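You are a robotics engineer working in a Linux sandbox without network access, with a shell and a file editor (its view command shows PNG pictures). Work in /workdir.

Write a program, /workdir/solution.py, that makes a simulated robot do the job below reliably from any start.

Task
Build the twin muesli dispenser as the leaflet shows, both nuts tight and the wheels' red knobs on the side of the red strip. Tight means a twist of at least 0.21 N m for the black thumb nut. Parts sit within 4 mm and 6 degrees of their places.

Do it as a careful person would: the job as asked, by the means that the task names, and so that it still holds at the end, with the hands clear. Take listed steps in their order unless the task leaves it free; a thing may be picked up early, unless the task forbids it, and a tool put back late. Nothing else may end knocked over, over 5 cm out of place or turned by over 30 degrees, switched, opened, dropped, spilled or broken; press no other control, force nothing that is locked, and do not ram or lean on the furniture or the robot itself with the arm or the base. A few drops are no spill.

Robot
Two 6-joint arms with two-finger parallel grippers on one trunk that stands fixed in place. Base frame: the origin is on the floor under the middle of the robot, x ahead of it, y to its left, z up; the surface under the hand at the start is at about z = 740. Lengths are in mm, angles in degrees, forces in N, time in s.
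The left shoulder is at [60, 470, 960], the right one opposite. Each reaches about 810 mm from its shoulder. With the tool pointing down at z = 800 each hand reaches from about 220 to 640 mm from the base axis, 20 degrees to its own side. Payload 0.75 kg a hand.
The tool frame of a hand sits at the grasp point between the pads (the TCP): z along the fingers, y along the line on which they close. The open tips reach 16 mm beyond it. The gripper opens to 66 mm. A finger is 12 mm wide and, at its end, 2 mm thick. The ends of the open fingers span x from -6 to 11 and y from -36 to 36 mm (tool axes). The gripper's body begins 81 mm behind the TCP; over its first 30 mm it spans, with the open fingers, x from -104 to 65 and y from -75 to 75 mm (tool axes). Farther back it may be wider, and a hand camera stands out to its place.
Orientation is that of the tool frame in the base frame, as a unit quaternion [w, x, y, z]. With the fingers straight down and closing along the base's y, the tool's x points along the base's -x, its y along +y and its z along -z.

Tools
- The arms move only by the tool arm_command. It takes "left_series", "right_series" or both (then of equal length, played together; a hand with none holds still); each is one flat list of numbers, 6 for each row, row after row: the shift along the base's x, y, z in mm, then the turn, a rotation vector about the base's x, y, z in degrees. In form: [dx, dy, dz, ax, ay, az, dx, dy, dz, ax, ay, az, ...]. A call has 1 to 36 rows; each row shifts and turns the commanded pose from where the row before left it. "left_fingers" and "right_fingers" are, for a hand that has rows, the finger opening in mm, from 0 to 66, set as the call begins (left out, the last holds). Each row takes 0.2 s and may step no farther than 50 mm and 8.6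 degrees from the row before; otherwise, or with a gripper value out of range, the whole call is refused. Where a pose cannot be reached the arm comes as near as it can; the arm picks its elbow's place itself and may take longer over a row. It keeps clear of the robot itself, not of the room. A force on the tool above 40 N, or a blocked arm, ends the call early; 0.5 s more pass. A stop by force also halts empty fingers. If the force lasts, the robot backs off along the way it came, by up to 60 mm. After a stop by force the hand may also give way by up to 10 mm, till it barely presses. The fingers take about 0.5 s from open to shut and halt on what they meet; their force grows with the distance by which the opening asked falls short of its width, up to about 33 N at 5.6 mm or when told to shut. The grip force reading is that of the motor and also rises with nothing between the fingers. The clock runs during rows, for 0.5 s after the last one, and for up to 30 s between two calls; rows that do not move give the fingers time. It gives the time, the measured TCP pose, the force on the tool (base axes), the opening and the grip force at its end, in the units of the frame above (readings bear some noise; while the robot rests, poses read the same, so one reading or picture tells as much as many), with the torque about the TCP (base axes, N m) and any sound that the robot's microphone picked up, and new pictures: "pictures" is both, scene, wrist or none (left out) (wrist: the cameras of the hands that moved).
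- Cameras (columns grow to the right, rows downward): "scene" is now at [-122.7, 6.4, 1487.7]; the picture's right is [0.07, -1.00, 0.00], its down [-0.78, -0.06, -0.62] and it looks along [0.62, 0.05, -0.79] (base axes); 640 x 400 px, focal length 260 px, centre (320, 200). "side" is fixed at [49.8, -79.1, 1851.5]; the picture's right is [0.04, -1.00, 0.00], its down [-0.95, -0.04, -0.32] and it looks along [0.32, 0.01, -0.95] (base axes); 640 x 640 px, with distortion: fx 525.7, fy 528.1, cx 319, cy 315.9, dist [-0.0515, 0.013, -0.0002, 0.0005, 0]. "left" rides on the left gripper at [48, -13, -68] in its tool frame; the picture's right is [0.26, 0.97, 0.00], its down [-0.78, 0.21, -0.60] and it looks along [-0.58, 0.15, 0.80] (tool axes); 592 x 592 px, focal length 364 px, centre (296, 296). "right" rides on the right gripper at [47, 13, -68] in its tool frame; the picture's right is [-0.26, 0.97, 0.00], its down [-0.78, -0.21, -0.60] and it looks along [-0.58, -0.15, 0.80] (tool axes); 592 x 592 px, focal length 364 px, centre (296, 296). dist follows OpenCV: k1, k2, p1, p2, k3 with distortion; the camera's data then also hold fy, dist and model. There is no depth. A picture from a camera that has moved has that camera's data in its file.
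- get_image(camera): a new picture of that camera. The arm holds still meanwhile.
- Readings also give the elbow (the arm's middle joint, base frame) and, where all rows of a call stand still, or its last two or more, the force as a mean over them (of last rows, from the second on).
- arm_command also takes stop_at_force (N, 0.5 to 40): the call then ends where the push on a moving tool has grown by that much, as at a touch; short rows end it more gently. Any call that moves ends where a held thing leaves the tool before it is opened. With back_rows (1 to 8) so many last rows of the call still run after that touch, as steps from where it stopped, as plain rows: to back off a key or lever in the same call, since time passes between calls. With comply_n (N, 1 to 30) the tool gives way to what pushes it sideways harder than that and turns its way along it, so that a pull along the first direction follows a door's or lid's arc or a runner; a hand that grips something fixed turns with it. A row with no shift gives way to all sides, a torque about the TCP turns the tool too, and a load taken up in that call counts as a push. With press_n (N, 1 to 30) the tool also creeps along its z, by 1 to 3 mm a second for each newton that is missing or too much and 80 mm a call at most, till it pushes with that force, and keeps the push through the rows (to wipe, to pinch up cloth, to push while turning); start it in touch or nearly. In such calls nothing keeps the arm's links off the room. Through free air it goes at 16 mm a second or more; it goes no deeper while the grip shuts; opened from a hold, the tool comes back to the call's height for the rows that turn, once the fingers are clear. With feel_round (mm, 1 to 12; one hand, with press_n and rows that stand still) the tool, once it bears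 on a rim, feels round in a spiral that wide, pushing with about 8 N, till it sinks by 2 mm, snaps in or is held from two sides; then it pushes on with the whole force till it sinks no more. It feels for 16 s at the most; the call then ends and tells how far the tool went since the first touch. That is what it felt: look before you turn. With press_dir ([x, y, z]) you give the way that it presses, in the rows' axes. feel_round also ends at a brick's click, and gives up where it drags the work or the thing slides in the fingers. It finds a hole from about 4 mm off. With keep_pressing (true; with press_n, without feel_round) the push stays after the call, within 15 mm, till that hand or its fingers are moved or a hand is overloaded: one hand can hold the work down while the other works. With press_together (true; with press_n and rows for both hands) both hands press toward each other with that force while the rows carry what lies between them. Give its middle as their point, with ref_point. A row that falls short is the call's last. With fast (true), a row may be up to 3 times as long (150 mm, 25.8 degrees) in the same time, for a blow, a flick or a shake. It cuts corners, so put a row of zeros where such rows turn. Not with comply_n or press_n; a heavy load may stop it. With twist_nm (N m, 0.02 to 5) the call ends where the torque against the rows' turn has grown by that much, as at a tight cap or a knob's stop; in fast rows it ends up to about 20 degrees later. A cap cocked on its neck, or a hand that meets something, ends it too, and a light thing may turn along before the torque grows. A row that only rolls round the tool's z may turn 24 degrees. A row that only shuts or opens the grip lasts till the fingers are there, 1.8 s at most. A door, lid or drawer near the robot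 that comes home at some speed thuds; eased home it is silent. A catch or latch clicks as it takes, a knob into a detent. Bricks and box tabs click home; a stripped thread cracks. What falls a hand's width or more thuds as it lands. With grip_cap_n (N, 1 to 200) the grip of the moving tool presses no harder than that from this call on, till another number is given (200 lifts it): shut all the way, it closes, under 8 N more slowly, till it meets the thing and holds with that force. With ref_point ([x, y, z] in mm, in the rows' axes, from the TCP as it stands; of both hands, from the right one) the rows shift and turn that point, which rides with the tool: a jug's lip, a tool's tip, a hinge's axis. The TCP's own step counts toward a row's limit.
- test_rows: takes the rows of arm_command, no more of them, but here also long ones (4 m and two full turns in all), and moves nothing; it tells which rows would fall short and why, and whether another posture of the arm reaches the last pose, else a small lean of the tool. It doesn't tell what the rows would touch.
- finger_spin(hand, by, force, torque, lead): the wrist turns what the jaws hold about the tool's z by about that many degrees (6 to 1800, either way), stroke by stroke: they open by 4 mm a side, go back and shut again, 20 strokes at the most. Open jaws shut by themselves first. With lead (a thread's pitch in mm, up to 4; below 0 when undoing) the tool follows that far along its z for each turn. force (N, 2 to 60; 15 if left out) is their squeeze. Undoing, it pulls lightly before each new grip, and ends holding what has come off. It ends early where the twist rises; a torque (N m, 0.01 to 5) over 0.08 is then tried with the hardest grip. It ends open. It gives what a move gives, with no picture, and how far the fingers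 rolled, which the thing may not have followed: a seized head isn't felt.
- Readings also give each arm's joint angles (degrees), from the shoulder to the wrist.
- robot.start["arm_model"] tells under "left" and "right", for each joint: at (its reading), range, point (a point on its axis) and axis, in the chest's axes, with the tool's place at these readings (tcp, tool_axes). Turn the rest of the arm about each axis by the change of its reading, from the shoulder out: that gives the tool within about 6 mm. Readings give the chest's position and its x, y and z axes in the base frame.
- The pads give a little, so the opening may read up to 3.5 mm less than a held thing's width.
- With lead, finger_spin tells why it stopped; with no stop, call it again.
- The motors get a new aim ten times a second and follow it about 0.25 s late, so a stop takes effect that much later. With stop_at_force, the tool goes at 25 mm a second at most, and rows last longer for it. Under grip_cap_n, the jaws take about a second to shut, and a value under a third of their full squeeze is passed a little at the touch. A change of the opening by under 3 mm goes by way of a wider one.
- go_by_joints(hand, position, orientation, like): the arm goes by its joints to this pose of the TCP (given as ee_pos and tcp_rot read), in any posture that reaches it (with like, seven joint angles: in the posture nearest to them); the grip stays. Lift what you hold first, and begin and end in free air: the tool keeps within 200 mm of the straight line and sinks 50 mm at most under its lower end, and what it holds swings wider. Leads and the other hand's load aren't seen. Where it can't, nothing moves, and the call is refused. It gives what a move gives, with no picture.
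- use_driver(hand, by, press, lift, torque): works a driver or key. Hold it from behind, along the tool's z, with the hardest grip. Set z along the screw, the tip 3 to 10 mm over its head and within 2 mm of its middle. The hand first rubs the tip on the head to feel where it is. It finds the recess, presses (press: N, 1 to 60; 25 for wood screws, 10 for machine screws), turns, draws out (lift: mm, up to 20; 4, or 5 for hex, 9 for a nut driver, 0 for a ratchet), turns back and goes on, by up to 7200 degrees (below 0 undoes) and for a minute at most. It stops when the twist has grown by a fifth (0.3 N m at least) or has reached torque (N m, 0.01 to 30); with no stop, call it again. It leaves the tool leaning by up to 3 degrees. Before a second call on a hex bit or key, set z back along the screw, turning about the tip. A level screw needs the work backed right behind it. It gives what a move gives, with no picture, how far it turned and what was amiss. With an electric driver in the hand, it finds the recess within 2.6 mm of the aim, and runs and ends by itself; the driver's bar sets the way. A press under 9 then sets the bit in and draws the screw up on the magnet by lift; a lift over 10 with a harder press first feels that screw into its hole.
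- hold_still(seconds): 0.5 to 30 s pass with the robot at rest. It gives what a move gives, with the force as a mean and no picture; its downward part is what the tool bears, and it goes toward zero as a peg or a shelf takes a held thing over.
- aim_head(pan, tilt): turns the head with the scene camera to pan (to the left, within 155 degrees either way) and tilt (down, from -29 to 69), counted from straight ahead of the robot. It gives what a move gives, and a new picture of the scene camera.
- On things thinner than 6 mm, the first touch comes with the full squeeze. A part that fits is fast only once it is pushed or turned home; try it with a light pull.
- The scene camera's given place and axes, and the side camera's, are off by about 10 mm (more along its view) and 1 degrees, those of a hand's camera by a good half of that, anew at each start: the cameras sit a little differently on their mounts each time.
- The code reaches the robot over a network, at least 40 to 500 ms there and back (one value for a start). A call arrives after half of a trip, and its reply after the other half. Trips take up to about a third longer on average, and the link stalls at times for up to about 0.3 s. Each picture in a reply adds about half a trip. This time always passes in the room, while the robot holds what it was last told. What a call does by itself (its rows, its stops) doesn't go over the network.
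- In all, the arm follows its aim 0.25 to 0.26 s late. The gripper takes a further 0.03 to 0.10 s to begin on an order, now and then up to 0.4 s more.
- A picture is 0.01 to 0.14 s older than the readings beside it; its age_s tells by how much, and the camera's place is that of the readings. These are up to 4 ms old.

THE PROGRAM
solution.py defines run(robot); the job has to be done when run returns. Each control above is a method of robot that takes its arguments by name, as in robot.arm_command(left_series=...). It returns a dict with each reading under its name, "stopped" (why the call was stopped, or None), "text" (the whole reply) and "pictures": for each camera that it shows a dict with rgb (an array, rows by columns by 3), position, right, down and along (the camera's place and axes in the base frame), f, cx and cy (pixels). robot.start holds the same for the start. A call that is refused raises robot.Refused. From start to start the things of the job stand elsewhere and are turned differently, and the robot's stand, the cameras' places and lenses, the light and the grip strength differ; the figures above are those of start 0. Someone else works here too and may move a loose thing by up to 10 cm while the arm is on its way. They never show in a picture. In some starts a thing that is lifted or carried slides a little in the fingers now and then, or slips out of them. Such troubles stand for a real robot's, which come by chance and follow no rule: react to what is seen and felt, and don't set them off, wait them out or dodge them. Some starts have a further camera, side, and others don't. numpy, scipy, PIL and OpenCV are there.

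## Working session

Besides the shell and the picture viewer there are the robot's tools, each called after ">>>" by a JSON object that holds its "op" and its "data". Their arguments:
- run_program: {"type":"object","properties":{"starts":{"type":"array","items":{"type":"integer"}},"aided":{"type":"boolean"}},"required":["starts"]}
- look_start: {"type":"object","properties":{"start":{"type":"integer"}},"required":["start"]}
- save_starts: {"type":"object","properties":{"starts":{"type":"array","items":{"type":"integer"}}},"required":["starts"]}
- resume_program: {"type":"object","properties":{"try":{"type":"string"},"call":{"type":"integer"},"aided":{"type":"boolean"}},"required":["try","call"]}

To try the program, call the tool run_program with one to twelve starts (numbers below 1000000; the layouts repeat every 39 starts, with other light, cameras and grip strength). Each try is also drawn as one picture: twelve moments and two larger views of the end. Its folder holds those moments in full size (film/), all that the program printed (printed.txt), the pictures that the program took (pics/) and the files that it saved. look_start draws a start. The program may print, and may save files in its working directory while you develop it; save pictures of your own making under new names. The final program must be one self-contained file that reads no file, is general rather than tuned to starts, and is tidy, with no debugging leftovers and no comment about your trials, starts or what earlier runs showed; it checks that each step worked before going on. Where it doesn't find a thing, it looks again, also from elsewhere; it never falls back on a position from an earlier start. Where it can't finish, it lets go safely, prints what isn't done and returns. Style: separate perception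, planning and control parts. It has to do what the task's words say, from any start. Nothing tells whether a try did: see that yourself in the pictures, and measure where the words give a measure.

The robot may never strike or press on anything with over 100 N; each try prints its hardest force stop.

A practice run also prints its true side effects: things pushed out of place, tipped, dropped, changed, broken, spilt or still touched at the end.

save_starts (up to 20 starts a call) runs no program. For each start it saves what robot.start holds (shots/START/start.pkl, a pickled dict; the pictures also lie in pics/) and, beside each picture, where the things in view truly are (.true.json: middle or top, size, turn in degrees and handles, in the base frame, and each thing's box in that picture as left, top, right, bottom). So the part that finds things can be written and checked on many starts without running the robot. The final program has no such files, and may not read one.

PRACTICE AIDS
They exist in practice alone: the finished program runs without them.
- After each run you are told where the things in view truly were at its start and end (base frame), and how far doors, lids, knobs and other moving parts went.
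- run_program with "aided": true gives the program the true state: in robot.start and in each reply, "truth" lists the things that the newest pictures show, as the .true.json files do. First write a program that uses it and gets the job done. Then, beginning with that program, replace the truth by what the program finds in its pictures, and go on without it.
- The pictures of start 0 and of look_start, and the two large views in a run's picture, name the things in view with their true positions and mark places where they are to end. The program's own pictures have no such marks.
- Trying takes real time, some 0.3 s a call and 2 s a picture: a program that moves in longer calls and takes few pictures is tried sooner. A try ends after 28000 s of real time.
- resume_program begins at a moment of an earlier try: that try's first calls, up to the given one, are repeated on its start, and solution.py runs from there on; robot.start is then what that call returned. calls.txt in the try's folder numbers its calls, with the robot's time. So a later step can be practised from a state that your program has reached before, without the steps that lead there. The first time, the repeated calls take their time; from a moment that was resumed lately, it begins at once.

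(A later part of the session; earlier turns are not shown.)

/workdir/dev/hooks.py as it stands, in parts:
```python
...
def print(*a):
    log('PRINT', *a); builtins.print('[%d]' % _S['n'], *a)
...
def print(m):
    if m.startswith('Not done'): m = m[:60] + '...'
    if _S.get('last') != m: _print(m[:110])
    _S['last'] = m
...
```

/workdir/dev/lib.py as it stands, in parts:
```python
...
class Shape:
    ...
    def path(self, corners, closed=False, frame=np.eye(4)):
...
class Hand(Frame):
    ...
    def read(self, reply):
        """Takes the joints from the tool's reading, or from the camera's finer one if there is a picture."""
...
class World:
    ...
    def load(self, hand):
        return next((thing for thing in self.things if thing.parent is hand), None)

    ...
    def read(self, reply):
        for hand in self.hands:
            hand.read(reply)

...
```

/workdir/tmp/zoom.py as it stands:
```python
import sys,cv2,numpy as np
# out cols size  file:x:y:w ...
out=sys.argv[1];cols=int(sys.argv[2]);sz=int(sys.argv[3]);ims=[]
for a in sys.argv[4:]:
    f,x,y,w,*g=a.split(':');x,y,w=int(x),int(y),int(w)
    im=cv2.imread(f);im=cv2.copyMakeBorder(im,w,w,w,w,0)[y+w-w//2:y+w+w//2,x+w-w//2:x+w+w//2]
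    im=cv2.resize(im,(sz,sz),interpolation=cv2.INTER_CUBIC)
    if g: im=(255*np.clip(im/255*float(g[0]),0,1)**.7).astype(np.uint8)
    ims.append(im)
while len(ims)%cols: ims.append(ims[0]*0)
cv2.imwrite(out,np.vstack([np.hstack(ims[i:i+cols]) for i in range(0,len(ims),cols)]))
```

View /workdir/tmp/m.png

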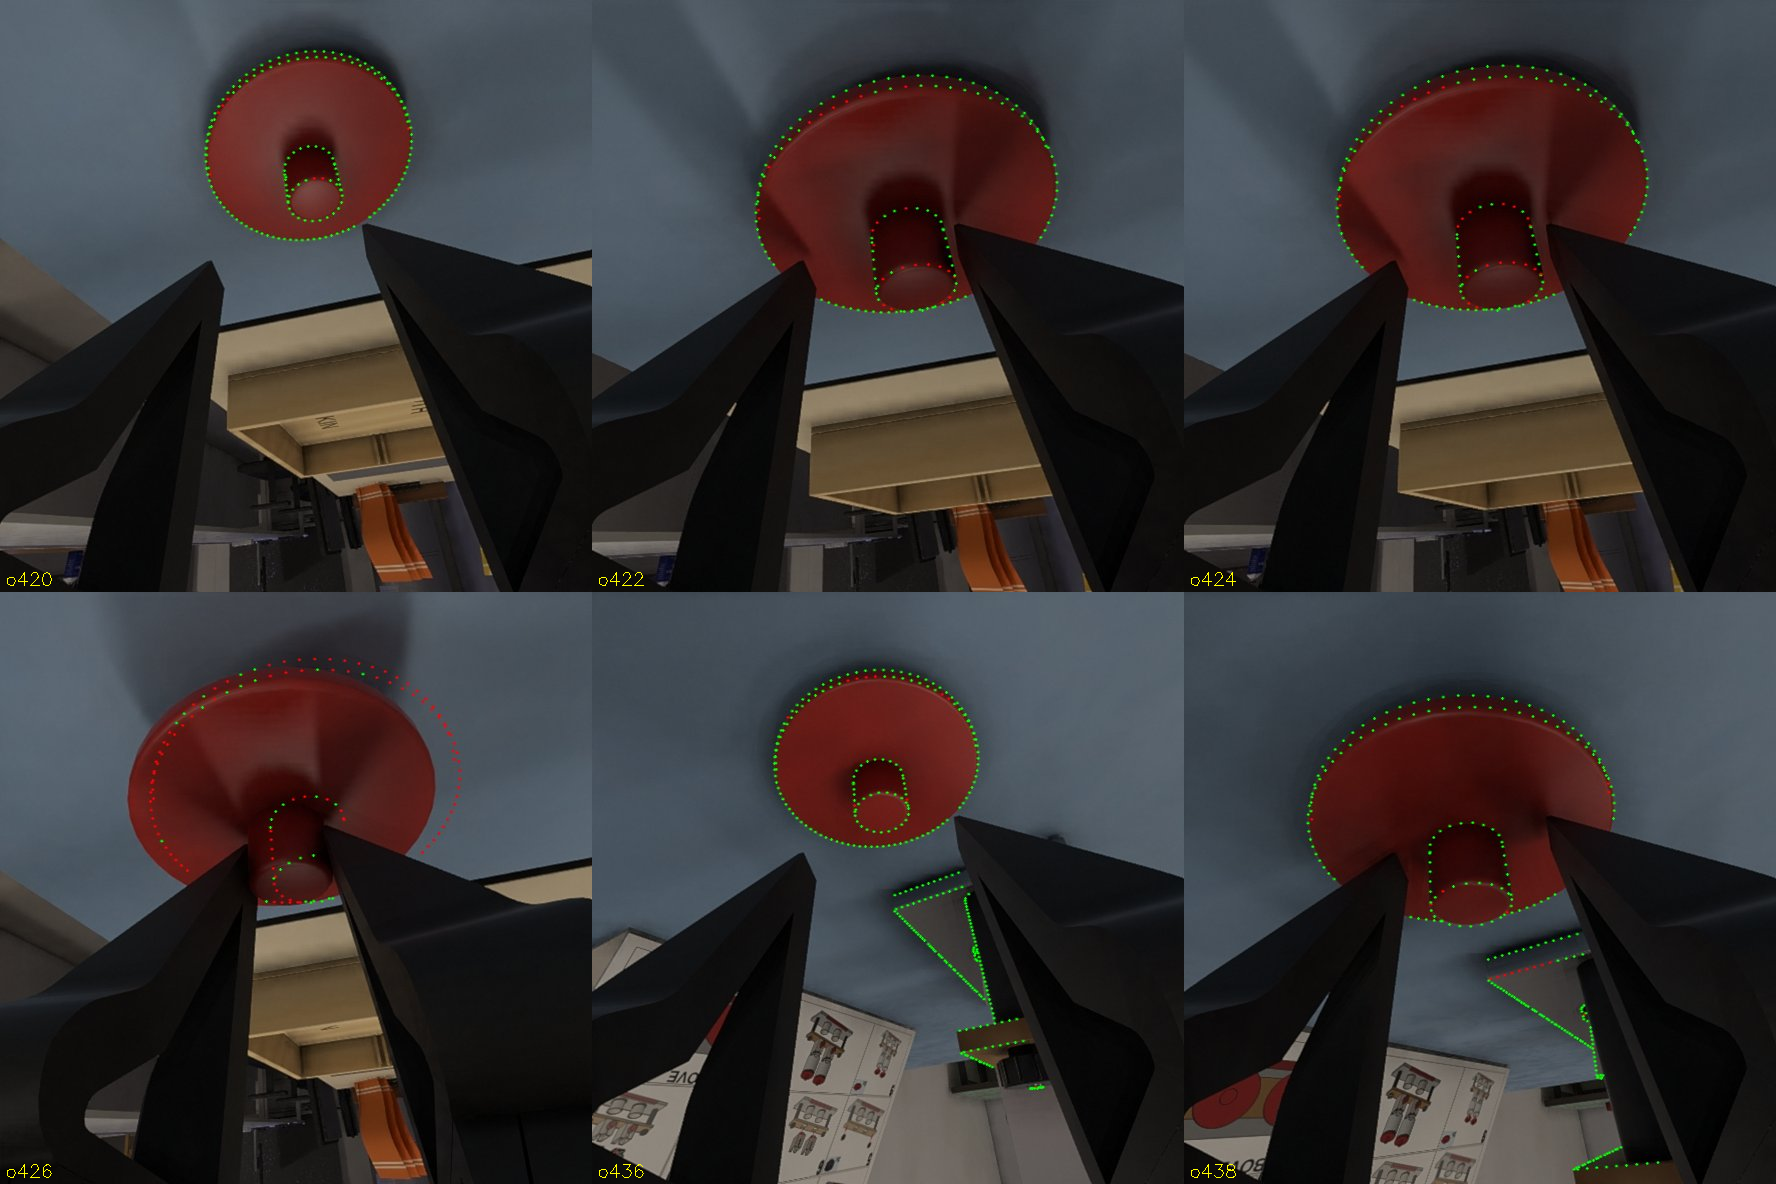

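```bash
cd /workdir; python - <<'E'
import pickle, numpy as np, glob
np.set_printoptions(linewidth=200, suppress=True, precision=2)
S=pickle.load(open('runs/014_start1/servo.pkl','rb'))
for n,side,e,w,L in S:
    if n>=385 and side==1: print(n,e,w.astype(int),'sag',L[:,0])
print()
for d in sorted(glob.glob('runs/014_*')):
    S=pickle.load(open(d+'/servo.pkl','rb'))
    E=np.array([s[2] for s in S]); print(d,len(S),E.std(0),np.abs(E).max(0), [(s[0]) for s in S if np.abs(s[2][:3]).max()>0.9][:14])
E
```

```text
385 [-0.06  0.26 -0.07  0.11 -0.28 -0.16] [ 1 -1  1 -1 -1  1] sag [ 0.19  0.13 -1.96 -0.13  2.22  0.45]
386 [-0.02  0.06 -0.17 -0.01  0.24 -0.05] [ 1 -1  1 -1  1  1] sag [ 0.18  0.16 -1.97 -0.11  2.19  0.43]
389 [ 0.03  0.49 -0.99 -0.05  0.35  0.44] [-1  1 -1  1  1  1] sag [ 0.17  0.17 -1.99 -0.12  2.22  0.42]
390 [-0.17  0.2  -0.38  0.01  0.06 -0.27] [ 1 -1  1 -1 -1 -1] sag [ 0.18  0.26 -2.1  -0.12  2.28  0.5 ]
391 [ 0.13  0.14 -0.38 -0.16  0.12  0.09] [ 1 -1  1 -1  0  1] sag [ 0.15  0.29 -2.14 -0.12  2.28  0.46]
393 [ 0.03  0.4  -0.95  0.04  0.34  0.06] [ 0  1 -1 -1  1  1] sag [ 0.17  0.31 -2.18 -0.14  2.28  0.47]
394 [-0.05  0.21 -0.37 -0.06  0.03 -0.01] [ 0 -1  1 -1 -1  0] sag [ 0.17  0.37 -2.27 -0.14  2.33  0.48]
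395 [-0.06 -0.38  0.21  0.03  0.07  0.01] [ 1 -1  1  0  0  0] sag [ 0.17  0.39 -2.31 -0.14  2.34  0.48]
396 [ 0.05  0.27 -0.25 -0.25  0.17  0.18] [ 1  1  0 -1 -1  0] sag [ 0.16  0.35 -2.29 -0.14  2.34  0.48]
398 [-0.06  0.36 -0.74  0.05  0.08 -0.01] [ 0  1 -1 -1  1  0] sag [ 0.17  0.38 -2.29 -0.18  2.36  0.48]
399 [-0.05  0.13 -0.21  0.08  0.26 -0.  ] [ 1 -1  1 -1 -1  0] sag [ 0.17  0.43 -2.38 -0.17  2.37  0.48]
403 [ 0.01  0.42 -1.31  0.1   0.52 -0.04] [-1  1 -1  0  1  1] sag [ 0.16  0.45 -2.4  -0.16  2.39  0.48]
404 [ 0.05 -0.48  0.51  0.02 -0.26 -0.06] [-1 -1  1 -1  1  1] sag [ 0.16  0.59 -2.56 -0.16  2.53  0.47]
420 [-0.29 -2.39  2.27  1.56 -0.78 -1.94] [ 1  1  1 -1 -1  1] sag [ 0.18  0.44 -2.46 -0.15  2.46  0.45]
421 [-0.03 -1.86  1.72  1.41 -0.4  -1.65] [-1  1 -1 -1 -1  1] sag [ 0.06  0.16 -2.28  0.14  2.24  0.22]
422 [ 0.1  -1.57  1.86  1.2  -0.51 -1.16] [-1  1 -1 -1 -1  1] sag [ 0.05 -0.05 -2.14  0.36  2.16  0.05]
423 [-0.11 -1.31  1.77  1.   -0.43 -1.56] [-1  1 -1 -1  1  1] sag [ 0.07 -0.23 -2.01  0.55  2.06 -0.11]
424 [ 0.02 -1.04  1.27  0.55  0.03 -0.95] [ 1  1 -1 -1  1  1] sag [ 0.05 -0.38 -1.9   0.7   1.99 -0.24]
426 [ 0.01 -1.08  1.06  0.37 -0.24 -0.72] [ 0 -1 -1  1  1 -1] sag [ 0.05 -0.52 -1.8   0.8   1.99 -0.37]
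427 [ 0.24 -0.14  0.89 -2.57 -0.34  2.83] [ 1  1 -1  1 -1 -1] sag [ 0.05 -0.82 -1.61  0.94  1.92 -0.59]
428 [ 0.02 -0.5   0.53 -2.66 -0.4   2.61] [-1  1 -1  1 -1 -1] sag [ 0.19 -0.87 -1.39  0.61  1.8  -0.31]
431 [ 0.16 -0.4   0.73 -2.03 -0.36  2.41] [-1 -1  1 -1  1  1] sag [ 0.19 -1.01 -1.28  0.38  1.71 -0.12]
432 [-0.14  1.49 -1.12 -0.2   0.41  0.08] [-1 -1 -1 -1  1  1] sag [ 0.27 -1.18 -1.08  0.06  1.59  0.15]
435 [ 0.06  0.89 -0.89 -0.11  0.51  0.1 ] [ 1  1 -1  1 -1  1] sag [ 0.21 -0.89 -1.28 -0.01  1.71  0.17]
436 [-0.12 -0.83  1.18 -1.24 -0.53  1.38] [-1  1 -1  1 -1 -1] sag [ 0.24 -0.6  -1.48 -0.05  1.87  0.2 ]
437 [ 0.07 -0.51  0.9  -1.24 -0.34  1.6 ] [ 1  1 -1  1 -1 -1] sag [ 0.18 -0.92 -1.26 -0.37  1.69  0.47]
438 [ 0.01 -0.25  0.83 -0.96 -0.65  1.34] [ 1  1 -1  1 -1 -1] sag [ 0.2  -1.06 -1.1  -0.59  1.61  0.66]
439 [ 0.01 -0.06  0.36 -0.26  0.01  0.53] [ 0  1 -1  1  1 -1] sag [ 0.2  -1.13 -0.96 -0.79  1.47  0.83]
440 [ 0.   -0.1   0.28 -0.48 -0.05  0.57] [-1  1 -1  1  0 -1] sag [ 0.2  -1.14 -0.9  -0.84  1.47  0.93]
442 [-0.06 -0.11  0.07 -0.45 -0.05  0.53] [ 0 -1 -1 -1  1  1] sag [ 0.2  -1.16 -0.86 -0.93  1.47  1.02]
443 [ 0.02  2.03 -2.25  0.96  0.91 -0.86] [ 1  1 -1 -1 -1  1] sag [ 0.2  -1.2  -0.84 -1.09  1.46  1.18]
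444 [-0.13  0.87 -0.96  0.32  0.42 -0.43] [-1 -1  1 -1 -1  1] sag [ 0.21 -0.89 -1.05 -0.78  1.72  0.92]
445 [-0.1   0.2  -0.33  0.26  0.31 -0.37] [ 1 -1  1 -1 -1  1] sag [ 0.17 -0.67 -1.21 -0.7   1.81  0.83]
449 [ 0.01  1.28 -2.01  0.31  0.75 -0.17] [ 0 -1 -1  0  1  0] sag [ 0.14 -0.63 -1.27 -0.64  1.87  0.76]
450 [-0.2   0.46 -0.65  0.38 -0.12 -0.64] [-1 -1  1 -1  1 -1] sag [ 0.14 -0.32 -1.48 -0.64  2.12  0.76]

runs/014_start0 223 [0.14 0.48 0.54 0.28 0.29 0.47] [0.85 2.43 2.7  1.92 1.08 3.05] [185, 287, 294, 299, 301, 314, 315, 316, 339, 340, 341, 342, 343, 346]
runs/014_start1 247 [0.13 0.53 0.62 0.52 0.33 0.64] [0.68 2.39 2.49 2.66 0.99 2.83] [120, 184, 282, 307, 313, 315, 332, 333, 334, 335, 336, 337, 339, 340]
runs/014_start10 211 [0.11 0.26 0.51 0.2  0.36 0.23] [0.58 1.21 2.4  1.04 1.43 1.07] [95, 126, 131, 157, 164, 168, 174, 176, 250, 266, 267, 293, 307, 309]
runs/014_start11 63 [0.17 0.3  0.41 0.21 0.29 0.34] [0.67 0.76 1.4  0.64 0.79 0.85] [73, 94, 106, 118]
runs/014_start16 198 [0.1  0.26 0.36 0.19 0.3  0.23] [0.32 1.11 1.61 0.71 1.31 0.87] [267, 274, 308, 359]
runs/014_start20 186 [0.14 0.31 0.53 0.28 0.31 0.41] [0.57 1.4  2.54 1.49 1.22 1.98] [32, 65, 200, 285, 313, 314, 315, 317, 319, 326, 327, 328, 342, 349]
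runs/014_start23 267 [0.18 0.57 0.59 0.47 0.31 0.6 ] [0.89 2.64 1.99 2.67 1.38 3.05] [6, 76, 115, 156, 219, 308, 315, 318, 323, 329, 346, 347, 348, 349]
runs/014_start25 194 [0.12 0.25 0.46 0.18 0.32 0.25] [0.59 1.09 2.12 0.84 1.46 0.89] [222, 223, 251, 256, 265, 314, 330, 345, 455, 472]
runs/014_start4 237 [0.16 0.48 0.61 0.36 0.37 0.49] [0.64 2.51 3.07 1.65 1.57 2.78] [29, 47, 183, 195, 274, 275, 277, 280, 283, 302, 307, 320, 336, 347]
runs/014_start5 245 [0.14 0.5  0.81 0.24 0.4  0.44] [0.94 3.17 4.04 1.19 1.84 2.34] [18, 19, 191, 211, 222, 230, 234, 235, 241, 246, 289, 290, 292, 297]
runs/014_start7 162 [0.17 0.33 0.47 0.2  0.34 0.28] [0.58 1.17 2.35 0.96 1.39 1.07] [6, 80, 82, 203, 285, 286, 294, 295, 302, 310, 311, 323, 327]
runs/014_start8 233 [0.11 0.24 0.37 0.21 0.26 0.28] [0.53 1.18 1.71 1.04 1.39 0.97] [227, 314, 321, 389, 396, 397]
```

```bash
cd /workdir; python - <<'E'
import pickle, numpy as np, glob
np.set_printoptions(linewidth=200, suppress=True, precision=2)
for run,sd in (('014_start1',1),('014_start5',1)):
  S=pickle.load(open('runs/%s/servo.pkl'%run,'rb'))
  k=0
  for n,side,e,w,L in S:
    if side==sd:
        k+=1
        if k%5==0 and n<345: print(n,e,'sag',L[:,0])
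  print()
E
grep -n go_by runs/014_start1/calls.txt | tr '\n' ' '; grep -E "STATE|TIGHTEN" runs/014_start1/log.txt | cut -c1-60 | tr '\n' ';' | fold -w 200
```

```text
11 [-0.13  0.09  0.17  0.05 -0.18 -0.08] sag [-0.04 -0.05 -0.02 -0.   -0.02 -0.03]
37 [-0.01  0.06  0.06 -0.1  -0.29  0.29] sag [ 0.02 -0.06 -0.07 -0.01  0.09 -0.04]
44 [ 0.48 -0.24  0.39 -0.13 -0.05  0.25] sag [ 0.01  0.12 -0.16 -0.06  0.07 -0.01]
65 [-0.    0.08  0.03 -0.06 -0.2  -0.  ] sag [ 0.03  0.   -0.07 -0.03 -0.01  0.01]
73 [-0.11 -0.04 -0.47 -0.02  0.59  0.01] sag [ 0.16  0.18 -0.25 -0.17  0.04  0.16]
79 [ 0.01 -0.01 -0.03  0.12 -0.31 -0.01] sag [ 0.08  0.36 -0.52 -0.24  0.37  0.25]
185 [-0.13  0.47 -0.75 -0.11  0.34 -0.06] sag [ 0.2   0.08 -0.27 -0.18  0.07  0.28]
191 [ 0.    0.02  0.85 -0.1  -0.74 -0.04] sag [ 0.15  0.07 -0.48 -0.23  0.27  0.3 ]
196 [-0.07  0.09  0.04 -0.06  0.25  0.1 ] sag [ 0.24  0.07 -0.28 -0.26  0.17  0.37]
209 [ 0.02 -0.12 -0.23 -0.06  0.37  0.27] sag [ 0.26  0.04 -0.21 -0.25  0.13  0.37]
229 [ 0.17 -0.32  0.1  -0.21  0.34  0.2 ] sag [ 0.22 -0.15 -0.6  -0.21  0.61  0.45]
244 [ 0.02 -0.18  0.16  0.16 -0.1   0.21] sag [ 0.28 -0.44 -0.96 -0.37  1.21  0.54]
301 [ 0.1  -0.65  0.4  -0.58  0.29  0.63] sag [ 0.19 -0.36 -1.15 -0.13  1.56  0.41]
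307 [ 0.15  0.81 -1.12  0.79  0.37 -0.54] sag [ 0.17 -0.62 -0.99 -0.53  1.65  0.84]
333 [ 0.17 -2.08  1.28 -1.71  0.02  2.36] sag [ 0.18 -0.06 -1.56 -0.1   1.91  0.47]
339 [-0.04 -0.97  0.73 -0.79 -0.14  1.61] sag [ 0.39 -1.04 -0.93 -1.08  1.64  1.31]

11 [-0.16  0.3  -0.33  0.1   0.16 -0.15] sag [ 0.01 -0.02  0.    0.02 -0.05 -0.01]
20 [-0.04 -0.22  0.36  0.17 -0.09 -0.29] sag [-0.02  0.15 -0.26  0.11  0.02 -0.11]
29 [ 0.1  -0.23  0.52  0.1  -0.16  0.22] sag [-0.04  0.3  -0.43 -0.03  0.15 -0.05]
52 [ 0.05 -0.08 -0.11 -0.25  0.29  0.13] sag [-0.05  0.23 -0.26  0.18  0.07 -0.22]
75 [-0.13  0.13 -0.2  -0.05 -0.11 -0.02] sag [ 0.11  0.05 -0.01 -0.04 -0.15  0.02]
81 [-0.07 -0.29 -0.57 -0.09  0.57 -0.07] sag [ 0.02  0.11  0.03 -0.06 -0.22  0.1 ]
193 [ 0.21  0.1   0.01 -0.19 -0.12  0.36] sag [-0.    0.08  0.12 -0.04 -0.32  0.09]
199 [-0.01  0.2   0.11  0.48 -0.28 -0.72] sag [ 0.11  0.17  0.07 -0.08 -0.36  0.17]
204 [-0.03 -0.12 -0.27 -0.08  0.27  0.26] sag [ 0.1   0.32 -0.   -0.02 -0.34 -0.02]
212 [-0.04 -0.43  0.13 -0.04  0.09 -0.15] sag [ 0.01  0.14 -0.01 -0.04 -0.26  0.01]
226 [-0.09  0.18 -0.73 -0.01  0.5   0.1 ] sag [-0.02 -0.15  0.46 -0.1  -0.73 -0.11]
237 [-0.02 -0.08 -0.15 -0.11  0.01 -0.06] sag [ 0.03 -0.63  1.02 -0.13 -1.04 -0.07]
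251 [-0.02 -0.14  0.12  0.01 -0.02 -0.11] sag [ 0.04 -0.23  0.82 -0.09 -0.8  -0.02]
268 [ 0.05  0.11 -0.3   0.01  0.28  0.01] sag [ 0.12 -0.83  1.91 -0.08 -1.48 -0.04]

1:1 2.9 s go_by_joints 3:3 8.2 s go_by_joints [0 0s] STATE clear_hands;[13 85s] STATE install the cup at -50 mm along the base;[31 162s] STATE install the cup at +50 mm along the base;[43 208s] STATE install the pillar at -135 mm along the base;[
58 258s] STATE install the pillar at +135 mm along the base;[71 306s] STATE install the yoke at +0 mm along the base;[87 360s] STATE install the nut at -135 mm along the base;[100 405s] STATE fasten t
he nut at -135 mm along the base;[101 413s] TIGHTEN left tilt 0 angle 288 q [ -45.4   48.8   ;[183 682s] STATE install the nut at +135 mm along the base;[200 735s] STATE fasten the nut at +135 mm alon
g the base;[201 744s] TIGHTEN right tilt 0 angle 288 q [  34.7   29.9  ;[280 1006s] STATE install the chamber at -50 mm along the ba;[299 1079s] STATE install the chamber at +50 mm along the ba;[313 1
128s] STATE install the wheel at -50 mm along the base;[331 1198s] STATE install the wheel at +50 mm along the base;[346 1256s] STATE install the hopper at -50 mm along the bas;[363 1319s] STATE insta
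ll the hopper at +50 mm along the bas;[365 1329s] STATE clear_hands;[370 1356s] STATE install the hopper at +50 mm along the bas;[403 1475s] STATE install the lid at -50 mm along the base;[418 1533s] 
STATE install the lid at +50 mm along the base;[426 1559s] STATE clear_hands;[435 1603s] STATE install the lid at +50 mm along the base;[449 1656s] STATE clear_hands;
```

```bash
cd /workdir; python - <<'E'
import pickle, numpy as np, glob, os
for d in sorted(glob.glob('runs/01[34]_*')):
    if not os.path.exists(d+'/truth.pkl'): continue
    T=pickle.load(open(d+'/truth.pkl','rb'))
    log=open(d+'/log.txt').read().split('\n')
    for l in log:
        if 'is not where it was.' in l:
            n=int(l[1:].split()[0]); kind=l.split('the ')[1].split()[0]
            ns=sorted(T)
            before={};after={}
            for k in ns:
                for t in T[k]:
                    if kind in t['name'].split()[-1] and t['centre'][2]<800:
                        (before if k<n-1 else after if k<=n+8 else {})[tuple(int(x) for x in t['centre'])]=(t['yaw'],t['tilt'])
            new=[(a,v) for a,v in after.items() if a not in before]
            old=[(b,v) for b,v in before.items() if new and np.linalg.norm(np.subtract(b,new[0][0]))<120 and b not in after]
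            print(d[5:],n,kind,old[:1],'->',new[:1], new and old and round(np.linalg.norm(np.subtract(old[0][0],new[0][0]))))
E
grep -h -A6 "PICK hopper" runs/014_*/log.txt | grep -E "PICK|inhand" | grep -A1 PICK | grep -v '^--' | sed -E 's/.*PICK hopper ([a-z]+).*(tilt [0-9]+).*/\1 \2/; s/.*(inhand\[[^]]*\]).*(op [0-9.]+).*/\1 \2/' | paste - - | sort -k3 -n
```

```text
013_start18 36 nut [] -> [] []
013_start3 15 cup [((592, -78, 761), (90.0, 0))] -> [((594, -150, 761), (91.0, 0))] 72
014_start0 315 wheel [((560, 228, 758), (3.0, 0))] -> [((499, 259, 758), (2.0, 0))] 68
014_start1 365 hopper [((570, -449, 794), (28.0, 0))] -> [((537, -370, 794), (23.0, 0))] 86
014_start16 14 cup [] -> [((471, 358, 761), (-47.0, 0))] []
014_start16 387 hopper [] -> [] []
014_start23 467 lid [] -> [] []
014_start25 471 chamber [((598, -60, 777), (84.0, 0))] -> [((639, -26, 777), (84.0, 0))] 53
014_start4 23 cup [((401, -234, 761), (-57.0, 0))] -> [((477, -258, 761), (-56.0, 0))] 80
014_start7 13 cup [] -> [((300, 192, 761), (-148.0, 0))] []
left tilt 10	inhand[ 0.7  1.2  1.3 -0.2  0.  -0.1] op 2.0
right tilt 10	inhand[ 0.2 -1.   1.   0.2  0.2  0.1] op 2.2
right tilt 10	inhand[ 0.4  0.8  0.6 -0.1  0.4 -1.4] op 3.8
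right tilt 10	inhand[ 0.5 -0.6  0.8  0.2  0.2  2.8] op 3.7
right tilt 10	inhand[-0.  -0.8  1.4  0.2  0.1  0. ] op 2.1
right tilt 10	inhand[-0.5  0.9 -0.   0.2  0.1 -0.5] op 4.1
left tilt 20	inhand[ 0.7  0.9  1.3 -0.3  0.1 -0.6] op 4.2
left tilt 20	inhand[ 1.5 -0.6  0.9  0.7 -0.3  3.2] op 3.9
left tilt 20	inhand[-0.5 -1.2  0.9 -0.  -0.4 -0.2] op 2.2
left tilt 20	inhand[-0.6  1.4  0.6  0.5  0.1  0.2] op 2.1
left tilt 20	inhand[-0.7 -0.8  0.7 -0.4 -0.2 -1.3] op 4.1
left tilt 20	inhand[-1.6 -0.7  0.  -0.8 -0.3 -2.6] op 3.7
right tilt 20	inhand[-0.2 -1.4 -0.  -0.4 -0.  -0.2] op 2.0
right tilt 20	inhand[-0.4  1.3 -0.5  0.2 -0.2  0.4] op 2.0
left tilt 30	inhand[-0.7 -0.7  0.2 -1.2 -0.2 -0.9] op 4.7
left tilt 35	inhand[-0.   1.1  0.3  1.3 -0.1  0.6] op 4.6
left tilt 35	inhand[-0.5  0.7  0.4  1.8 -0.6  1.5] op 4.2
right tilt 35	inhand[-0.1  1.   0.7  4.5 -1.   1.4] op 2.8
left tilt 50	inhand[ 0.3  1.2  1.1  5.9 -3.1  1. ] op 3.1
```

```bash
cd /workdir; cat dev/t_mock.py dev/util.py; sed -n '/^\[9[0-9] /,/^\[135 /p' runs/014_start8/log.txt | cut -c1-190 | head -60
```

```text
# Logic test: ideal robot, belief = truth. usage: t_mock.py [drop=kind:rest] N...
import json,os
from util import *
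import lib
LF={0:(647,-23,-3),1:(669,-55,7),10:(694,-26,8),11:(711,138,5),13:(686,-84,7),14:(746,-33,0),18:(752,49,-8),21:(611,62,7),24:(642,24,8),25:(676,161,3),27:(717,-6,-2),5:(695,-5,1)}
def truth_of(k):
    truth={}
    for f in glob.glob(f'/workdir/shots/{k}/pics/*.true.json'):
        j=json.load(open(f));j=j['things'] if isinstance(j,dict) else j
        for t in j: truth[(t['name'],*t['centre'])]=t
    return list(truth.values())
class Fake:
    class Refused(Exception): pass
    def __init__(s,k,drop):
        s.k=k;s.start=pickle.load(open(f'/workdir/shots/{k}/start.pkl','rb'));s.r={a:b for a,b in s.start.items() if a!='pictures'};s.cmd={};s.rows=0;s.calls=0;s.drop=drop;s.fallen={};s.rng=np.random.default_rng(k)
    def reply(s,name,stopped=None):
        arm=[a for a in s.job.arms.values() if a.hand.name==name][0];L=arm.linkage;q=L.joints(s.cmd[name]);q=q+Servo.SAG*L.loads(q);T=L.tool(q)
        assert L.room(q)>-9,('limit',q)
        s.r[name+'_ee_pos']=T[:3,3];s.r[name+'_tcp_rot']=np.roll(Rotation.from_matrix(T[:3,:3]).as_quat(),1);s.r['stopped']=stopped;s.calls+=1
        return dict(s.r)
    def go_by_joints(s,hand,position,orientation,like):
        s.cmd[hand]=pose(position,Rotation.from_quat(np.roll(orientation,-1)).as_matrix());return s.reply(hand)
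    def aim_head(s,pan,tilt): return dict(s.r,pictures={'scene':None})
    def arm_command(s,pictures,twist_nm=None,**kw):
        name='left' if 'left_series' in kw else 'right';arm=[a for a in s.job.arms.values() if a.hand.name==name][0]
        rows=np.reshape(kw[name+'_series'],(-1,6));assert len(rows)<=36 and np.linalg.norm(rows[:,:3],axis=1).max()<=50 and np.linalg.norm(rows[:,3:],axis=1).max()<=8.6,rows
        if name not in s.cmd: s.cmd[name]=arm.command
        s.rows+=len(rows)+3
        for r in rows: s.cmd[name]=nudged(s.cmd[name],r)
        o=kw.get(name+'_fingers')
        if o is not None: s.r[name+'_opening']=o if o else arm.grip.width-0.5;s.r[name+'_ft_torque']=[0,0,0]
        if s.r[name+'_opening']<30 and arm.grip and not s.job.world.load(arm.hand):
            nut=min(s.job.world.all(NUT),key=lambda n:np.linalg.norm(n.centre()-s.cmd[name][:3,3]))
            if nut.parent and nut.local[2,3]<NUT_SEAT+0.01: s.r[name+'_ft_torque']=[0,0,0.5]
        load=s.job.world.load(arm.hand)
        if s.drop and load and load.kind.name==s.drop[0] and len(rows)>9:
            rest=load.kind.rests[int(s.drop[1])];s.drop=None;s.r[name+'_opening']=0.1
            spots=s.job.planner.free_spots(load);spots=spots[np.argsort(np.linalg.norm(spots-s.home[load][:3,3],axis=1))[:12]]
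            g=list(s.job.planner.stops(load,spots,rest));s.fallen[load]=g[s.rng.integers(len(g))].local
            return s.reply(name,'the held thing left the tool')
        return s.reply(name)
def main(k,drop):
    R=Fake(k,drop);job=R.job=Job(R);W=job.world;out=[];t0=time.time()
    def glimpse(self,picture):
        if not self.base.located:
            for t in truth_of(k):
                th=[x for x in W.all(NAMES[t['name']]) if not x.located][0];th.local=truth_pose(t);th.located=th.sure=True
            lf=W.all(LEAFLET)[0];x,y,a=LF.get(k,(max([640]+[t.local[0,3]+65 for t in W.things if t.located and abs(t.local[1,3])<230]),0,0));lf.local=pose((x,y,740),about(2,a));lf.located=lf.sure=True
            for th in W.things:
                if not th.located: th.local=pose((600,520*(1 if W.all(th.kind)[0].local[1,3]<0 else -1),740))@th.kind.rests[0];th.located=th.sure=True;out.append('made:'+th.kind.name)
            R.home={t:t.local for t in W.things}
        for th,T in R.fallen.items(): th.reset(T,np.zeros(6));th.located=th.sure=True;th.lost=False
        R.fallen={}
    World.glimpse=glimpse
    World.look=lambda self,hand,picture,focus=():{t for t in self.things if t.located}
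    Node.loosen=lambda *a:None
    def confirm(self,thing,goal):
        w=min((goal.placement()@t for t in goal.turns),key=lambda w:np.abs(w-thing.placement())[:3,:3].sum());thing.reset(inverse(thing.parent.placement())@w if thing.parent else w,np.zeros(6),thing.parent)
        if not goal.step: out.append('R'+thing.kind.name[:3])
    Job.confirm=confirm
    lib.print=lambda m:out.append('\n     '+m[:150]) if '\n     '+m[:150] not in out else None
    def tighten(self):
        out.append('s%.0f/%d'%(180-lean(self.stroke.grip.tool),self.stroke.angle));TG(self)
    Tightening.run=tighten
    job.run()
    print('%2d'%k,'calls',R.calls,'sim %.0f'%(R.rows*.2),'cpu %.0f'%(time.time()-t0),' '.join(out),flush=True)
TG=Tightening.run
if __name__=='__main__':
    drop=None
    for a in sys.argv[1:]:
        if a.startswith('drop='): drop=a[5:].split(':')
        else: main(int(a),drop)
import pickle,glob,sys,time
from lib import *
np.set_printoptions(linewidth=200,suppress=True,precision=2)
NAMES={'dispenser base':BASE,'wooden yoke':YOKE,'portion cup':CUP,'black pillar':PILLAR,'wheel chamber':CHAMBER,'paddle wheel':WHEEL,'clear hopper':HOPPER,'hopper lid':LID,'black thumb nut':NUT}
def truth_pose(t):
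    n=NAMES[t['name']].name;T=pose((*t['centre'][:2],740),about(2,t['yaw']))
    return T@pose({'wheel':(0,10,18.4),'base':(0,.7,0)}.get(n,(0,0,0)))
def report(W,truth):
    out=[]
    for th in W.things:
        c=[truth_pose(t) for t in truth if NAMES[t['name']] is th.kind]
        if not c: continue
        if not th.located: out.append(th.kind.name+':NONE');continue
        P=th.placement();T=min(c,key=lambda T:np.linalg.norm((T-P)[:2,3]));p=th.kind.yaw_period(np.eye(4))
        B=[truth_pose(t) for t in truth if t['name']=='dispenser base'][0];off=(W.base.placement()-B)[:2,3]
        d=np.linalg.norm((P-T)[:2,3]-off);e=wrapped(heading(P[:,0])-heading(T[:,0]),p) if p else 0
        if not th.sure or d>5 or abs(e)>3: out.append('%s%s %.0f/%.0f°'%('' if th.sure else '?',th.kind.name,d,e))
    return out
def wrapped(a,p=360.): return (a+p/2)%p-p/2
[90 332s]  look l nut 0.68/94/0  togo[ 0.9  0.3  0.5  0.2 -0.   0. ] F[ 7. -3. -2.] op 48.4  0.5s
[92 337s]  look l *nut 0.76/60/2 cha 0.85/35/1  inhand[-0.4  0.1 -1.   0.1  0.8 -0.2] F[-4.  1. -1.] op 28.5  0.5s
[93 343s]  look l *nut 0.77/60/1 bas 0.90/101/11 yok 0.86/235/6 cha 0.83/282/6 cup 0.83/59/1 hop 0.89/26/1  off[-0.7 -2.1 29.2  0.2  0.2 -0.1] inhand[-0.3 -0.  -1.3  0.   1.  -0.1] F[ 1. -1.
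[94 346s]  look l *nut 0.78/60/0 bas 0.84/103/4 yok 0.86/212/1 cha 0.79/276/1 cup 0.80/69/1  off[ 0.  -0.  17.4  0.1  0.1  0. ] inhand[-0.2 -0.  -1.5 -0.1  1.1 -0.1] F[ 2. -3. -1.] op 28.5  
[95 349s]  look l WIDE(0.66) *nut 0.84/59/1 bas 0.84/91/2 yok 0.88/197/0 cha 0.78/262/0 cup 0.79/82/0  off[-1.2  0.4 10.6  2.2  2.2 -0.1] inhand[ 0.5 -0.1 -2.6 -0.7  4.6  0.3] F[-2.  1.  6.]
[95 349s]   PRESS nut to 3.7  -> h 10.6 [10.6 10.6]
[96 353s]  look l *nut 0.82/59/0 bas 0.84/83/1 yok 0.89/214/1 cha 0.77/254/1 cup 0.77/67/0  off[-0.1  0.2 17.4  0.1  0.1  0.1] inhand[ 0.5 -0.2 -2.6 -0.7  4.6  0.3] F[ 1. -2. -1.] op 28.5  0
[97 360s]  look l *nut 0.84/59/0 bas 0.82/77/0 yok 0.88/206/1 cha 0.83/221/1 cup 0.77/72/0  off[ 2.  -1.4 11.5 -0.7 -0.7 -0.1] inhand[ 0.5 -0.2 -2.6 -0.6  4.7  0.3] F[-3.  3.  2.] op 28.5  1
[97 360s]   PRESS nut to 3.7 circles -> h 11.5 [11.5 11.5]
[98 363s]  look l *nut 0.80/59/0 bas 0.78/88/17 yok 0.89/216/6 cha 0.77/258/3 cup 0.74/65/1 hop 0.99/16/0  off[ 0.2  0.8 18.7 -0.   0.   0.1] inhand[ 0.5 -0.2 -2.6 -0.6  4.6  0.3] F[-2.  2. 
[99 365s]  look l *nut 0.83/59/0 bas 0.81/80/14 yok 0.88/212/10 cha 0.79/247/2 cup 0.77/72/3  off[-0.7  0.3 15.8 -0.1  0.2 -0.1] inhand[ 0.5 -0.2 -2.6 -0.6  4.6  0.3] F[-0.  1. -1.] op 28.5 
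[100 373s]  look l *nut 0.84/59/0 bas 0.85/76/0 yok 0.89/206/0 cha 0.84/217/1 cup 0.78/72/0  off[ 1.3 -2.  11.3 -0.5 -0.7 -0.3] inhand[ 0.5 -0.2 -2.6 -0.6  4.8  0.3] F[-3.  4.  4.] op 28.5  
[100 373s]   PRESS nut to 3.7 circles -> h 11.3 [11.3 11.3]
[101 375s]  look l *nut 0.83/59/0 bas 0.80/87/10 yok 0.87/216/2 cha 0.79/233/5 cup 0.77/65/1 hop 0.98/15/0  off[ 0.8 -1.1 18.  -0.2 -0.2  0.1] inhand[ 0.5 -0.2 -2.7 -0.6  4.8  0.3] F[-0.  0.
[102 378s]  look l *nut 0.84/59/0 bas 0.85/83/2 yok 0.88/209/2 cha 0.79/264/1 cup 0.77/75/1  off[-1.2  0.9 14.3  0.2  0.3  0.2] inhand[ 0.5 -0.2 -2.7 -0.6  4.8  0.3] F[-2.  1. -2.] op 28.5  
[103 380s]  look l *nut 0.80/59/0 bas 0.84/85/5 yok 0.88/214/4 cha 0.81/228/0 cup 0.77/70/1  off[ 0.3 -1.  15.9 -0.1 -0.1 -0.2] inhand[ 0.5 -0.2 -2.7 -0.6  4.9  0.3] F[ 0. -2. -1.] op 28.5  
[104 382s]  look l *nut 0.83/59/0 bas 0.76/84/26 yok 0.86/203/18 cha 0.81/267/10 cup 0.74/77/4  off[-1.7  2.  13.3  0.3  0.4  0.3] inhand[ 0.5 -0.2 -2.7 -0.6  4.9  0.3] F[ 0. -0. -1.] op 28.
[105 390s]  look l *nut 0.82/59/0 bas 0.82/77/1 yok 0.88/207/1 cha 0.83/219/1 cup 0.75/71/0  off[ 2.1 -2.1 11.4 -0.7 -0.7 -0.4] inhand[ 0.5 -0.2 -2.7 -0.6  4.9  0.3] F[-1.  1.  1.] op 28.5  
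[105 390s]   PRESS nut to 3.7 circles -> h 11.4 [11.4 11.4]
[106 393s]  look l *nut 0.83/59/0 bas 0.82/82/4 yok 0.87/221/2 cha 0.82/231/2 cup 0.78/63/0 hop 0.99/20/0  off[ 0.9 -1.7 20.  -0.3 -0.3 -0.2] inhand[ 0.5 -0.2 -2.7 -0.6  5.   0.3] F[ 1. -2. 
[107 395s]  look l *nut 0.82/59/0 bas 0.84/84/2 yok 0.88/210/2 cha 0.82/255/2 cup 0.75/75/0  off[-1.3  0.8 14.7  0.1  0.1 -0.1] inhand[ 0.5 -0.2 -2.7 -0.6  4.9  0.3] F[-2.  2. -2.] op 28.5  
[108 398s]  look l *nut 0.80/59/0 bas 0.85/86/1 yok 0.88/213/2 cha 0.80/236/0 cup 0.78/71/0  off[-0.1 -0.7 16.2 -0.1 -0.  -0. ] inhand[ 0.5 -0.2 -2.7 -0.6  5.   0.3] F[ 1. -2.  0.] op 28.5  
[109 404s]  look l *nut 0.80/59/0 bas 0.82/73/1 yok 0.88/206/0 cha 0.83/224/2 cup 0.77/71/0  off[ 1.9 -1.1 11.6 -0.5 -0.6  0.2] inhand[ 0.5 -0.2 -2.7 -0.6  5.   0.3] F[-3.  4.  2.] op 28.5  
[109 404s]   PRESS nut to 3.7 circles -> h 11.6 [11.6 11.6]
[110 407s]  look l *nut 0.79/59/0 bas 0.75/90/19 yok 0.88/214/10 cha 0.77/257/4 cup 0.73/69/3  off[ 0.3  0.5 17.6  0.1  0.   0.2] inhand[ 0.5 -0.2 -2.7 -0.6  5.   0.3] F[-1.  1. -2.] op 28.5
[111 414s]  look l *nut 0.81/59/0 bas 0.82/73/3 yok 0.89/206/1 cha 0.83/218/11 cup 0.77/69/0  off[ 3.2 -2.  11.5 -0.6 -0.7 -0. ] inhand[ 0.5 -0.2 -2.7 -0.6  5.   0.3] F[ 3. -3.  3.] op 28.5 
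[111 414s]   PRESS nut to 3.7 circles -> h 11.5 [11.5 11.5]
[112 417s]  look l *nut 0.82/59/0 bas 0.77/91/21 yok 0.88/216/7 cha 0.78/249/3 cup 0.76/67/1  off[ 0.4  0.1 18.6 -0.2 -0.1  0.3] inhand[ 0.5 -0.2 -2.7 -0.6  5.   0.3] F[-3.  3. -1.] op 28.5 
[113 424s]  look l *nut 0.80/59/1 bas 0.82/78/4 yok 0.88/208/2 cha 0.84/214/10 cup 0.75/72/0  off[ 2.1 -2.6 11.5 -0.4 -0.6 -0.3] inhand[ 0.5 -0.2 -2.7 -0.6  5.3  0.3] F[ 3. -2.  4.] op 28.5 
[113 424s]   PRESS nut to 3.7 circles -> h 11.5 [11.5 11.5]
[114 427s]  look l *nut 0.81/59/0 bas 0.66/90/15 yok 0.87/216/25 cha 0.77/246/2 cup 0.72/67/8  off[ 0.4  0.  18.5  0.1  0.   0.2] inhand[ 0.5 -0.2 -2.7 -0.6  5.4  0.3] F[-1.  1. -2.] op 28.5
[115 434s]  look l *nut 0.81/59/0 bas 0.83/76/3 yok 0.89/209/2 cha 0.82/209/5 cup 0.75/71/0  off[ 2.4 -2.8 11.6 -0.8 -0.7 -0.4] inhand[ 0.5 -0.2 -2.7 -0.6  5.5  0.3] F[ 1. -0.  4.] op 28.5  
[115 434s]   PRESS nut to 3.7 circles -> h 11.6 [11.6 11.6]
[115 434s] PRINT Setback: the nut does not go in.
[115 434s] STATE clear_hands
[117 443s]  look l *nut 0.82/59/0 hop 0.92/84/0 cha 0.87/29/0  off[-1.5  0.7 17.3 -0.1  0.5 -0.2] inhand[ 0.5 -0.2 -2.7 -0.6  5.6  0.3] F[-0. -0. -1.] op 28.5  0.5s
[118 446s]  look l *nut 0.83/59/0 hop 1.03/35/1 cha 0.74/23/1  off[-0.1 -0.8  4.7 -0.1  0.  -0.4] inhand[ 0.5 -0.2 -2.6 -0.6  5.6  0.3] F[-0.  2. -2.] op 28.5  0.3s
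[119 448s]  look l *nut 0.80/59/0 cha 0.64/20/0 hop 1.10/22/1  off[ 1.4 -0.5  0.6 -0.1 -0.2 -0.2] inhand[ 0.4 -0.2 -2.6 -0.6  5.6  0.3] F[-0.  1.  1.] op 28.5  0.2s
[119 448s]   PRESS nut to -1.5  -> h 0.6 
[121 453s]  look l hop 0.80/129/1 nut 0.78/94/2 cha 0.84/80/1  togo[ 27.3  14.8 -43.3  -1.6   6.2 -30. ] F[ 4. -3. -1.] op 47.5  0.6s
[121 453s] PLACED nut table [ 2.  -0.4  0.3 -0.8  0.7  0. ]
[123 464s]  look l bas 0.77/500/3 yok 0.90/417/2 hop 0.93/249/0 cup 0.81/90/0 cha 0.88/81/3 cha 0.82/70/0 nut 0.86/21/0  F[ 2. -2. -1.] op 65.8  1.1s
[125 474s]  look r bas 0.73/468/0 yok 0.91/417/2 hop 0.90/318/0 cha 0.77/190/0 cup 0.80/101/0 cha 0.90/119/1 nut 0.82/62/0 nut 0.87/36/0  F[-2. -2. -3.] op 65.9  1.1s
[125 474s] PREPARE None 3s
[125 474s] STATE install the nut at -135 mm along the base
[127 488s]  look l cha 0.83/300/3 nut 0.76/92/0 bas 0.84/12/0  F[-3.  1. -2.] op 48.1  0.6s
[127 488s] PICK nut left [527.4 225.1 748.5] lean 0 tilt 10 drop 0.0 q [-28.5  36.6  84.1   3.8  50.5   1.7]
[128 490s]  look l cha 0.79/276/11 nut 0.72/93/3  togo[  4.4  -3.6 -26.4  -0.2  -0.2  -0.2] F[-3.  1. -1.] op 48.1  0.2s
[129 493s]  look l cha 0.80/145/1 nut 0.71/93/1  togo[ 0.1  0.9 -0.1  0.1 -0.1 -0. ] F[ 1. -1. -1.] op 48.1  0.2s
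[131 498s]  look l *nut 0.77/65/1 cha 0.80/190/1  inhand[ 0.1  0.   0.2  1.1 -0.5 -0.3] F[ 2. -1.  0.] op 28.6  0.4s
[132 502s]  look l *nut 0.77/65/0 bas 0.82/317/2 cha 0.84/280/2 yok 0.79/158/1 cup 0.65/68/1  off[-0.6 -0.6 29.1 -0.   0.2  0.1] inhand[ 0.1  0.   0.1  1.2 -0.4 -0.3] F[ 1. -2.  0.] op 28.6 
[133 504s]  look l *nut 0.75/65/0 bas 0.81/276/5 cha 0.83/271/2 yok 0.76/141/1 cup 0.68/64/1  off[-0.2  0.5 16.3  0.2  0.1  0.1] inhand[ 0.1 -0.   0.1  1.2 -0.3 -0.3] F[ 3. -4. -0.] op 28.6 
[134 508s]  look l *nut 0.77/64/0 bas 0.81/249/7 cha 0.85/259/3 cup 0.75/56/0 yok 0.76/113/1  off[ 0.7 -0.3  1.3 -0.   0.1  0. ] inhand[ 0.1  0.   0.1  1.3 -0.3 -0.3] F[ 6. -5. -0.] op 28.6 
[134 508s]   PRESS nut to 3.7  -> h 1.3 [1.3 1.3]
[135 510s]  look l *nut 0.76/65/0 bas 0.82/244/2 cha 0.85/255/1 cup 0.76/58/0 yok 0.77/110/2  off[ 0.5 -0.6 -0.8 -0.3 -0.3 -0. ] inhand[ 0.1  0.   0.1  1.4 -0.3 -0.3] F[-4.  3. -6.] op 28.6 
```

```bash
cd /workdir; for d in runs/014_*; do echo -n "${d:9}: "; awk '/PICK/{if(k)printf "%s%d%s ",k,n,(c?"c" c:""); k=substr($4,1,3);n=0;c=0} /PRESS/{n++; if($0~/circles/)c++} END{printf "%s%d\n",k,n}' $d/log.txt; done; python - <<'E'
import pickle,numpy as np
T=pickle.load(open('/workdir/runs/014_start8/truth.pkl','rb'))
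for n in sorted(T):
    if 93<=n<=115 or 132<=n<=137:
        b=[t for t in T[n] if t['name']=='dispenser base'];u=[t for t in T[n] if 'nut' in t['name'] and t['centre'][2]>820]
        if b and u: print(n,b[0]['centre'],b[0]['yaw'],u[0]['centre'],u[0]['tilt'],end=' | ' if n%2 else '\n')
E
```

```text
start0: cup1 cup1 pil2 pil2 yok4c1 nut2 nut2 cha2 cha2 whe3 whe2 hop2c1 hop2c1 lid1 lid4
start1: cup2c1 cup1 pil2 pil2 yok3 nut2 nut2 cha3c1 cha2 whe3 whe2 hop2c1 hop7c3 lid2 lid1 lid2
start10: cup1 cup1 pil2 pil2 yok3 nut2 nut2 cha2 cha2 whe2 whe2 hop2 hop1 lid1 lid2
start11: cup15c7 cup12
start16: cup1 cup1 pil2 pil2 yok3 nut2 nut2 cha3c1 cha5c3 whe2 whe0 whe2 hop2 hop0
start20: cup1 cup1 pil0 pil2 pil2 yok3 nut2 nut2 cha5c2 cha4c1 whe2 whe4 hop0
start23: cup5c2 cup2 pil2 pil2 yok6c3 nut3c1 nut2 cha4c1 cha2 whe3 whe2 hop0 hop8c5 hop1 lid0
start25: whe1 cup1 cup2 pil2 pil2 yok2 nut2 nut2 cha5
start4: cup1 cup1 pil2 pil2 yok3 nut2 nut2 cha2 cha0 cha2 whe2 whe0 whe2 hop1 hop0 hop1 lid1 lid0 lid1
start5: cha1 cup4 cup1 pil2 pil2 yok3 nut2 nut2 cha2 cha6c4 whe2 whe2 hop3c1 hop1 lid5c2 lid2
start7: cup2 cup1 pil2 pil3 yok3 nut3c1 nut2 cha4c2 cha0
start8: cup1 cup1 pil2 pil2 yok3 nut9c7 nut2 nut2 cha3c1 cha2 whe2 whe0 whe2 hop3c2 hop0
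93 [486.0, -59.0, 801.0] -91.0 [488.0, 73.0, 889.0] 1 | 94 [486.0, -59.0, 801.0] -91.0 [489.0, 75.0, 877.0] 1
95 [486.0, -59.0, 801.0] -91.0 [489.0, 75.0, 870.0] 2 | 96 [486.0, -59.0, 801.0] -91.0 [490.0, 75.0, 877.0] 1
97 [486.0, -59.0, 801.0] -91.0 [492.0, 74.0, 871.0] 3 | 98 [486.0, -59.0, 801.0] -91.0 [489.0, 76.0, 877.0] 1
99 [486.0, -59.0, 801.0] -91.0 [489.0, 75.0, 875.0] 1 | 100 [486.0, -59.0, 801.0] -91.0 [491.0, 73.0, 871.0] 2
101 [486.0, -59.0, 801.0] -91.0 [490.0, 74.0, 877.0] 1 | 102 [486.0, -59.0, 801.0] -91.0 [488.0, 76.0, 873.0] 1
103 [486.0, -59.0, 801.0] -91.0 [489.0, 74.0, 875.0] 1 | 104 [486.0, -59.0, 801.0] -91.0 [488.0, 77.0, 873.0] 1
105 [486.0, -59.0, 801.0] -91.0 [492.0, 73.0, 871.0] 2 | 106 [486.0, -59.0, 801.0] -91.0 [490.0, 74.0, 879.0] 2
107 [486.0, -59.0, 801.0] -91.0 [488.0, 76.0, 874.0] 1 | 108 [486.0, -59.0, 801.0] -91.0 [490.0, 74.0, 875.0] 2
109 [486.0, -59.0, 801.0] -91.0 [492.0, 74.0, 871.0] 2 | 110 [486.0, -59.0, 801.0] -91.0 [490.0, 76.0, 876.0] 1
111 [486.0, -59.0, 801.0] -91.0 [493.0, 73.0, 871.0] 2 | 112 [486.0, -59.0, 801.0] -91.0 [490.0, 76.0, 877.0] 2
113 [486.0, -59.0, 801.0] -91.0 [492.0, 72.0, 871.0] 2 | 114 [486.0, -59.0, 801.0] -91.0 [490.0, 75.0, 877.0] 1
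115 [486.0, -59.0, 801.0] -91.0 [492.0, 72.0, 871.0] 2 | 132 [486.0, -59.0, 801.0] -91.0 [487.0, 75.0, 890.0] 1
133 [486.0, -59.0, 801.0] -91.0 [487.0, 76.0, 877.0] 1 | 134 [486.0, -59.0, 801.0] -91.0 [488.0, 76.0, 862.0] 0
135 [486.0, -59.0, 801.0] -91.0 [488.0, 76.0, 860.0] 0 | 137 [486.0, -59.0, 801.0] -91.0 [487.0, 76.0, 860.0] 0 | 
```

```bash
cd /workdir; ls runs/014_start8/pics | sed -n '1,3p'; grep "PICK nut" runs/014_start8/log.txt | cut -c1-150; python tmp/zoom.py tmp/m.png 3 560 runs/014_start8/o090.jpg:296:230:260:2 runs/014_start8/o094.jpg:296:230:260:2 runs/014_start8/o096.jpg:296:230:260:2 runs/014_start8/o129.jpg:296:230:260:2 runs/014_start8/o133.jpg:296:230:260:2 runs/014_start8/o134.jpg:296:230:260:2
```

```text
000_left.json
000_left.png
000_right.json
[88 327s] PICK nut left [677.  242.7 748.6] lean 0 tilt 30 drop 0.0 q [-18.8  47.7  69.1  -6.   35.6  18. ]
[127 488s] PICK nut left [527.4 225.1 748.5] lean 0 tilt 10 drop 0.0 q [-28.5  36.6  84.1   3.8  50.5   1.7]
[229 844s] PICK nut right [ 597.2 -207.6  748.3] lean 0 tilt 10 drop 0.0 q [29.7 54.9 48.  -8.2 69.6 53.2]
```

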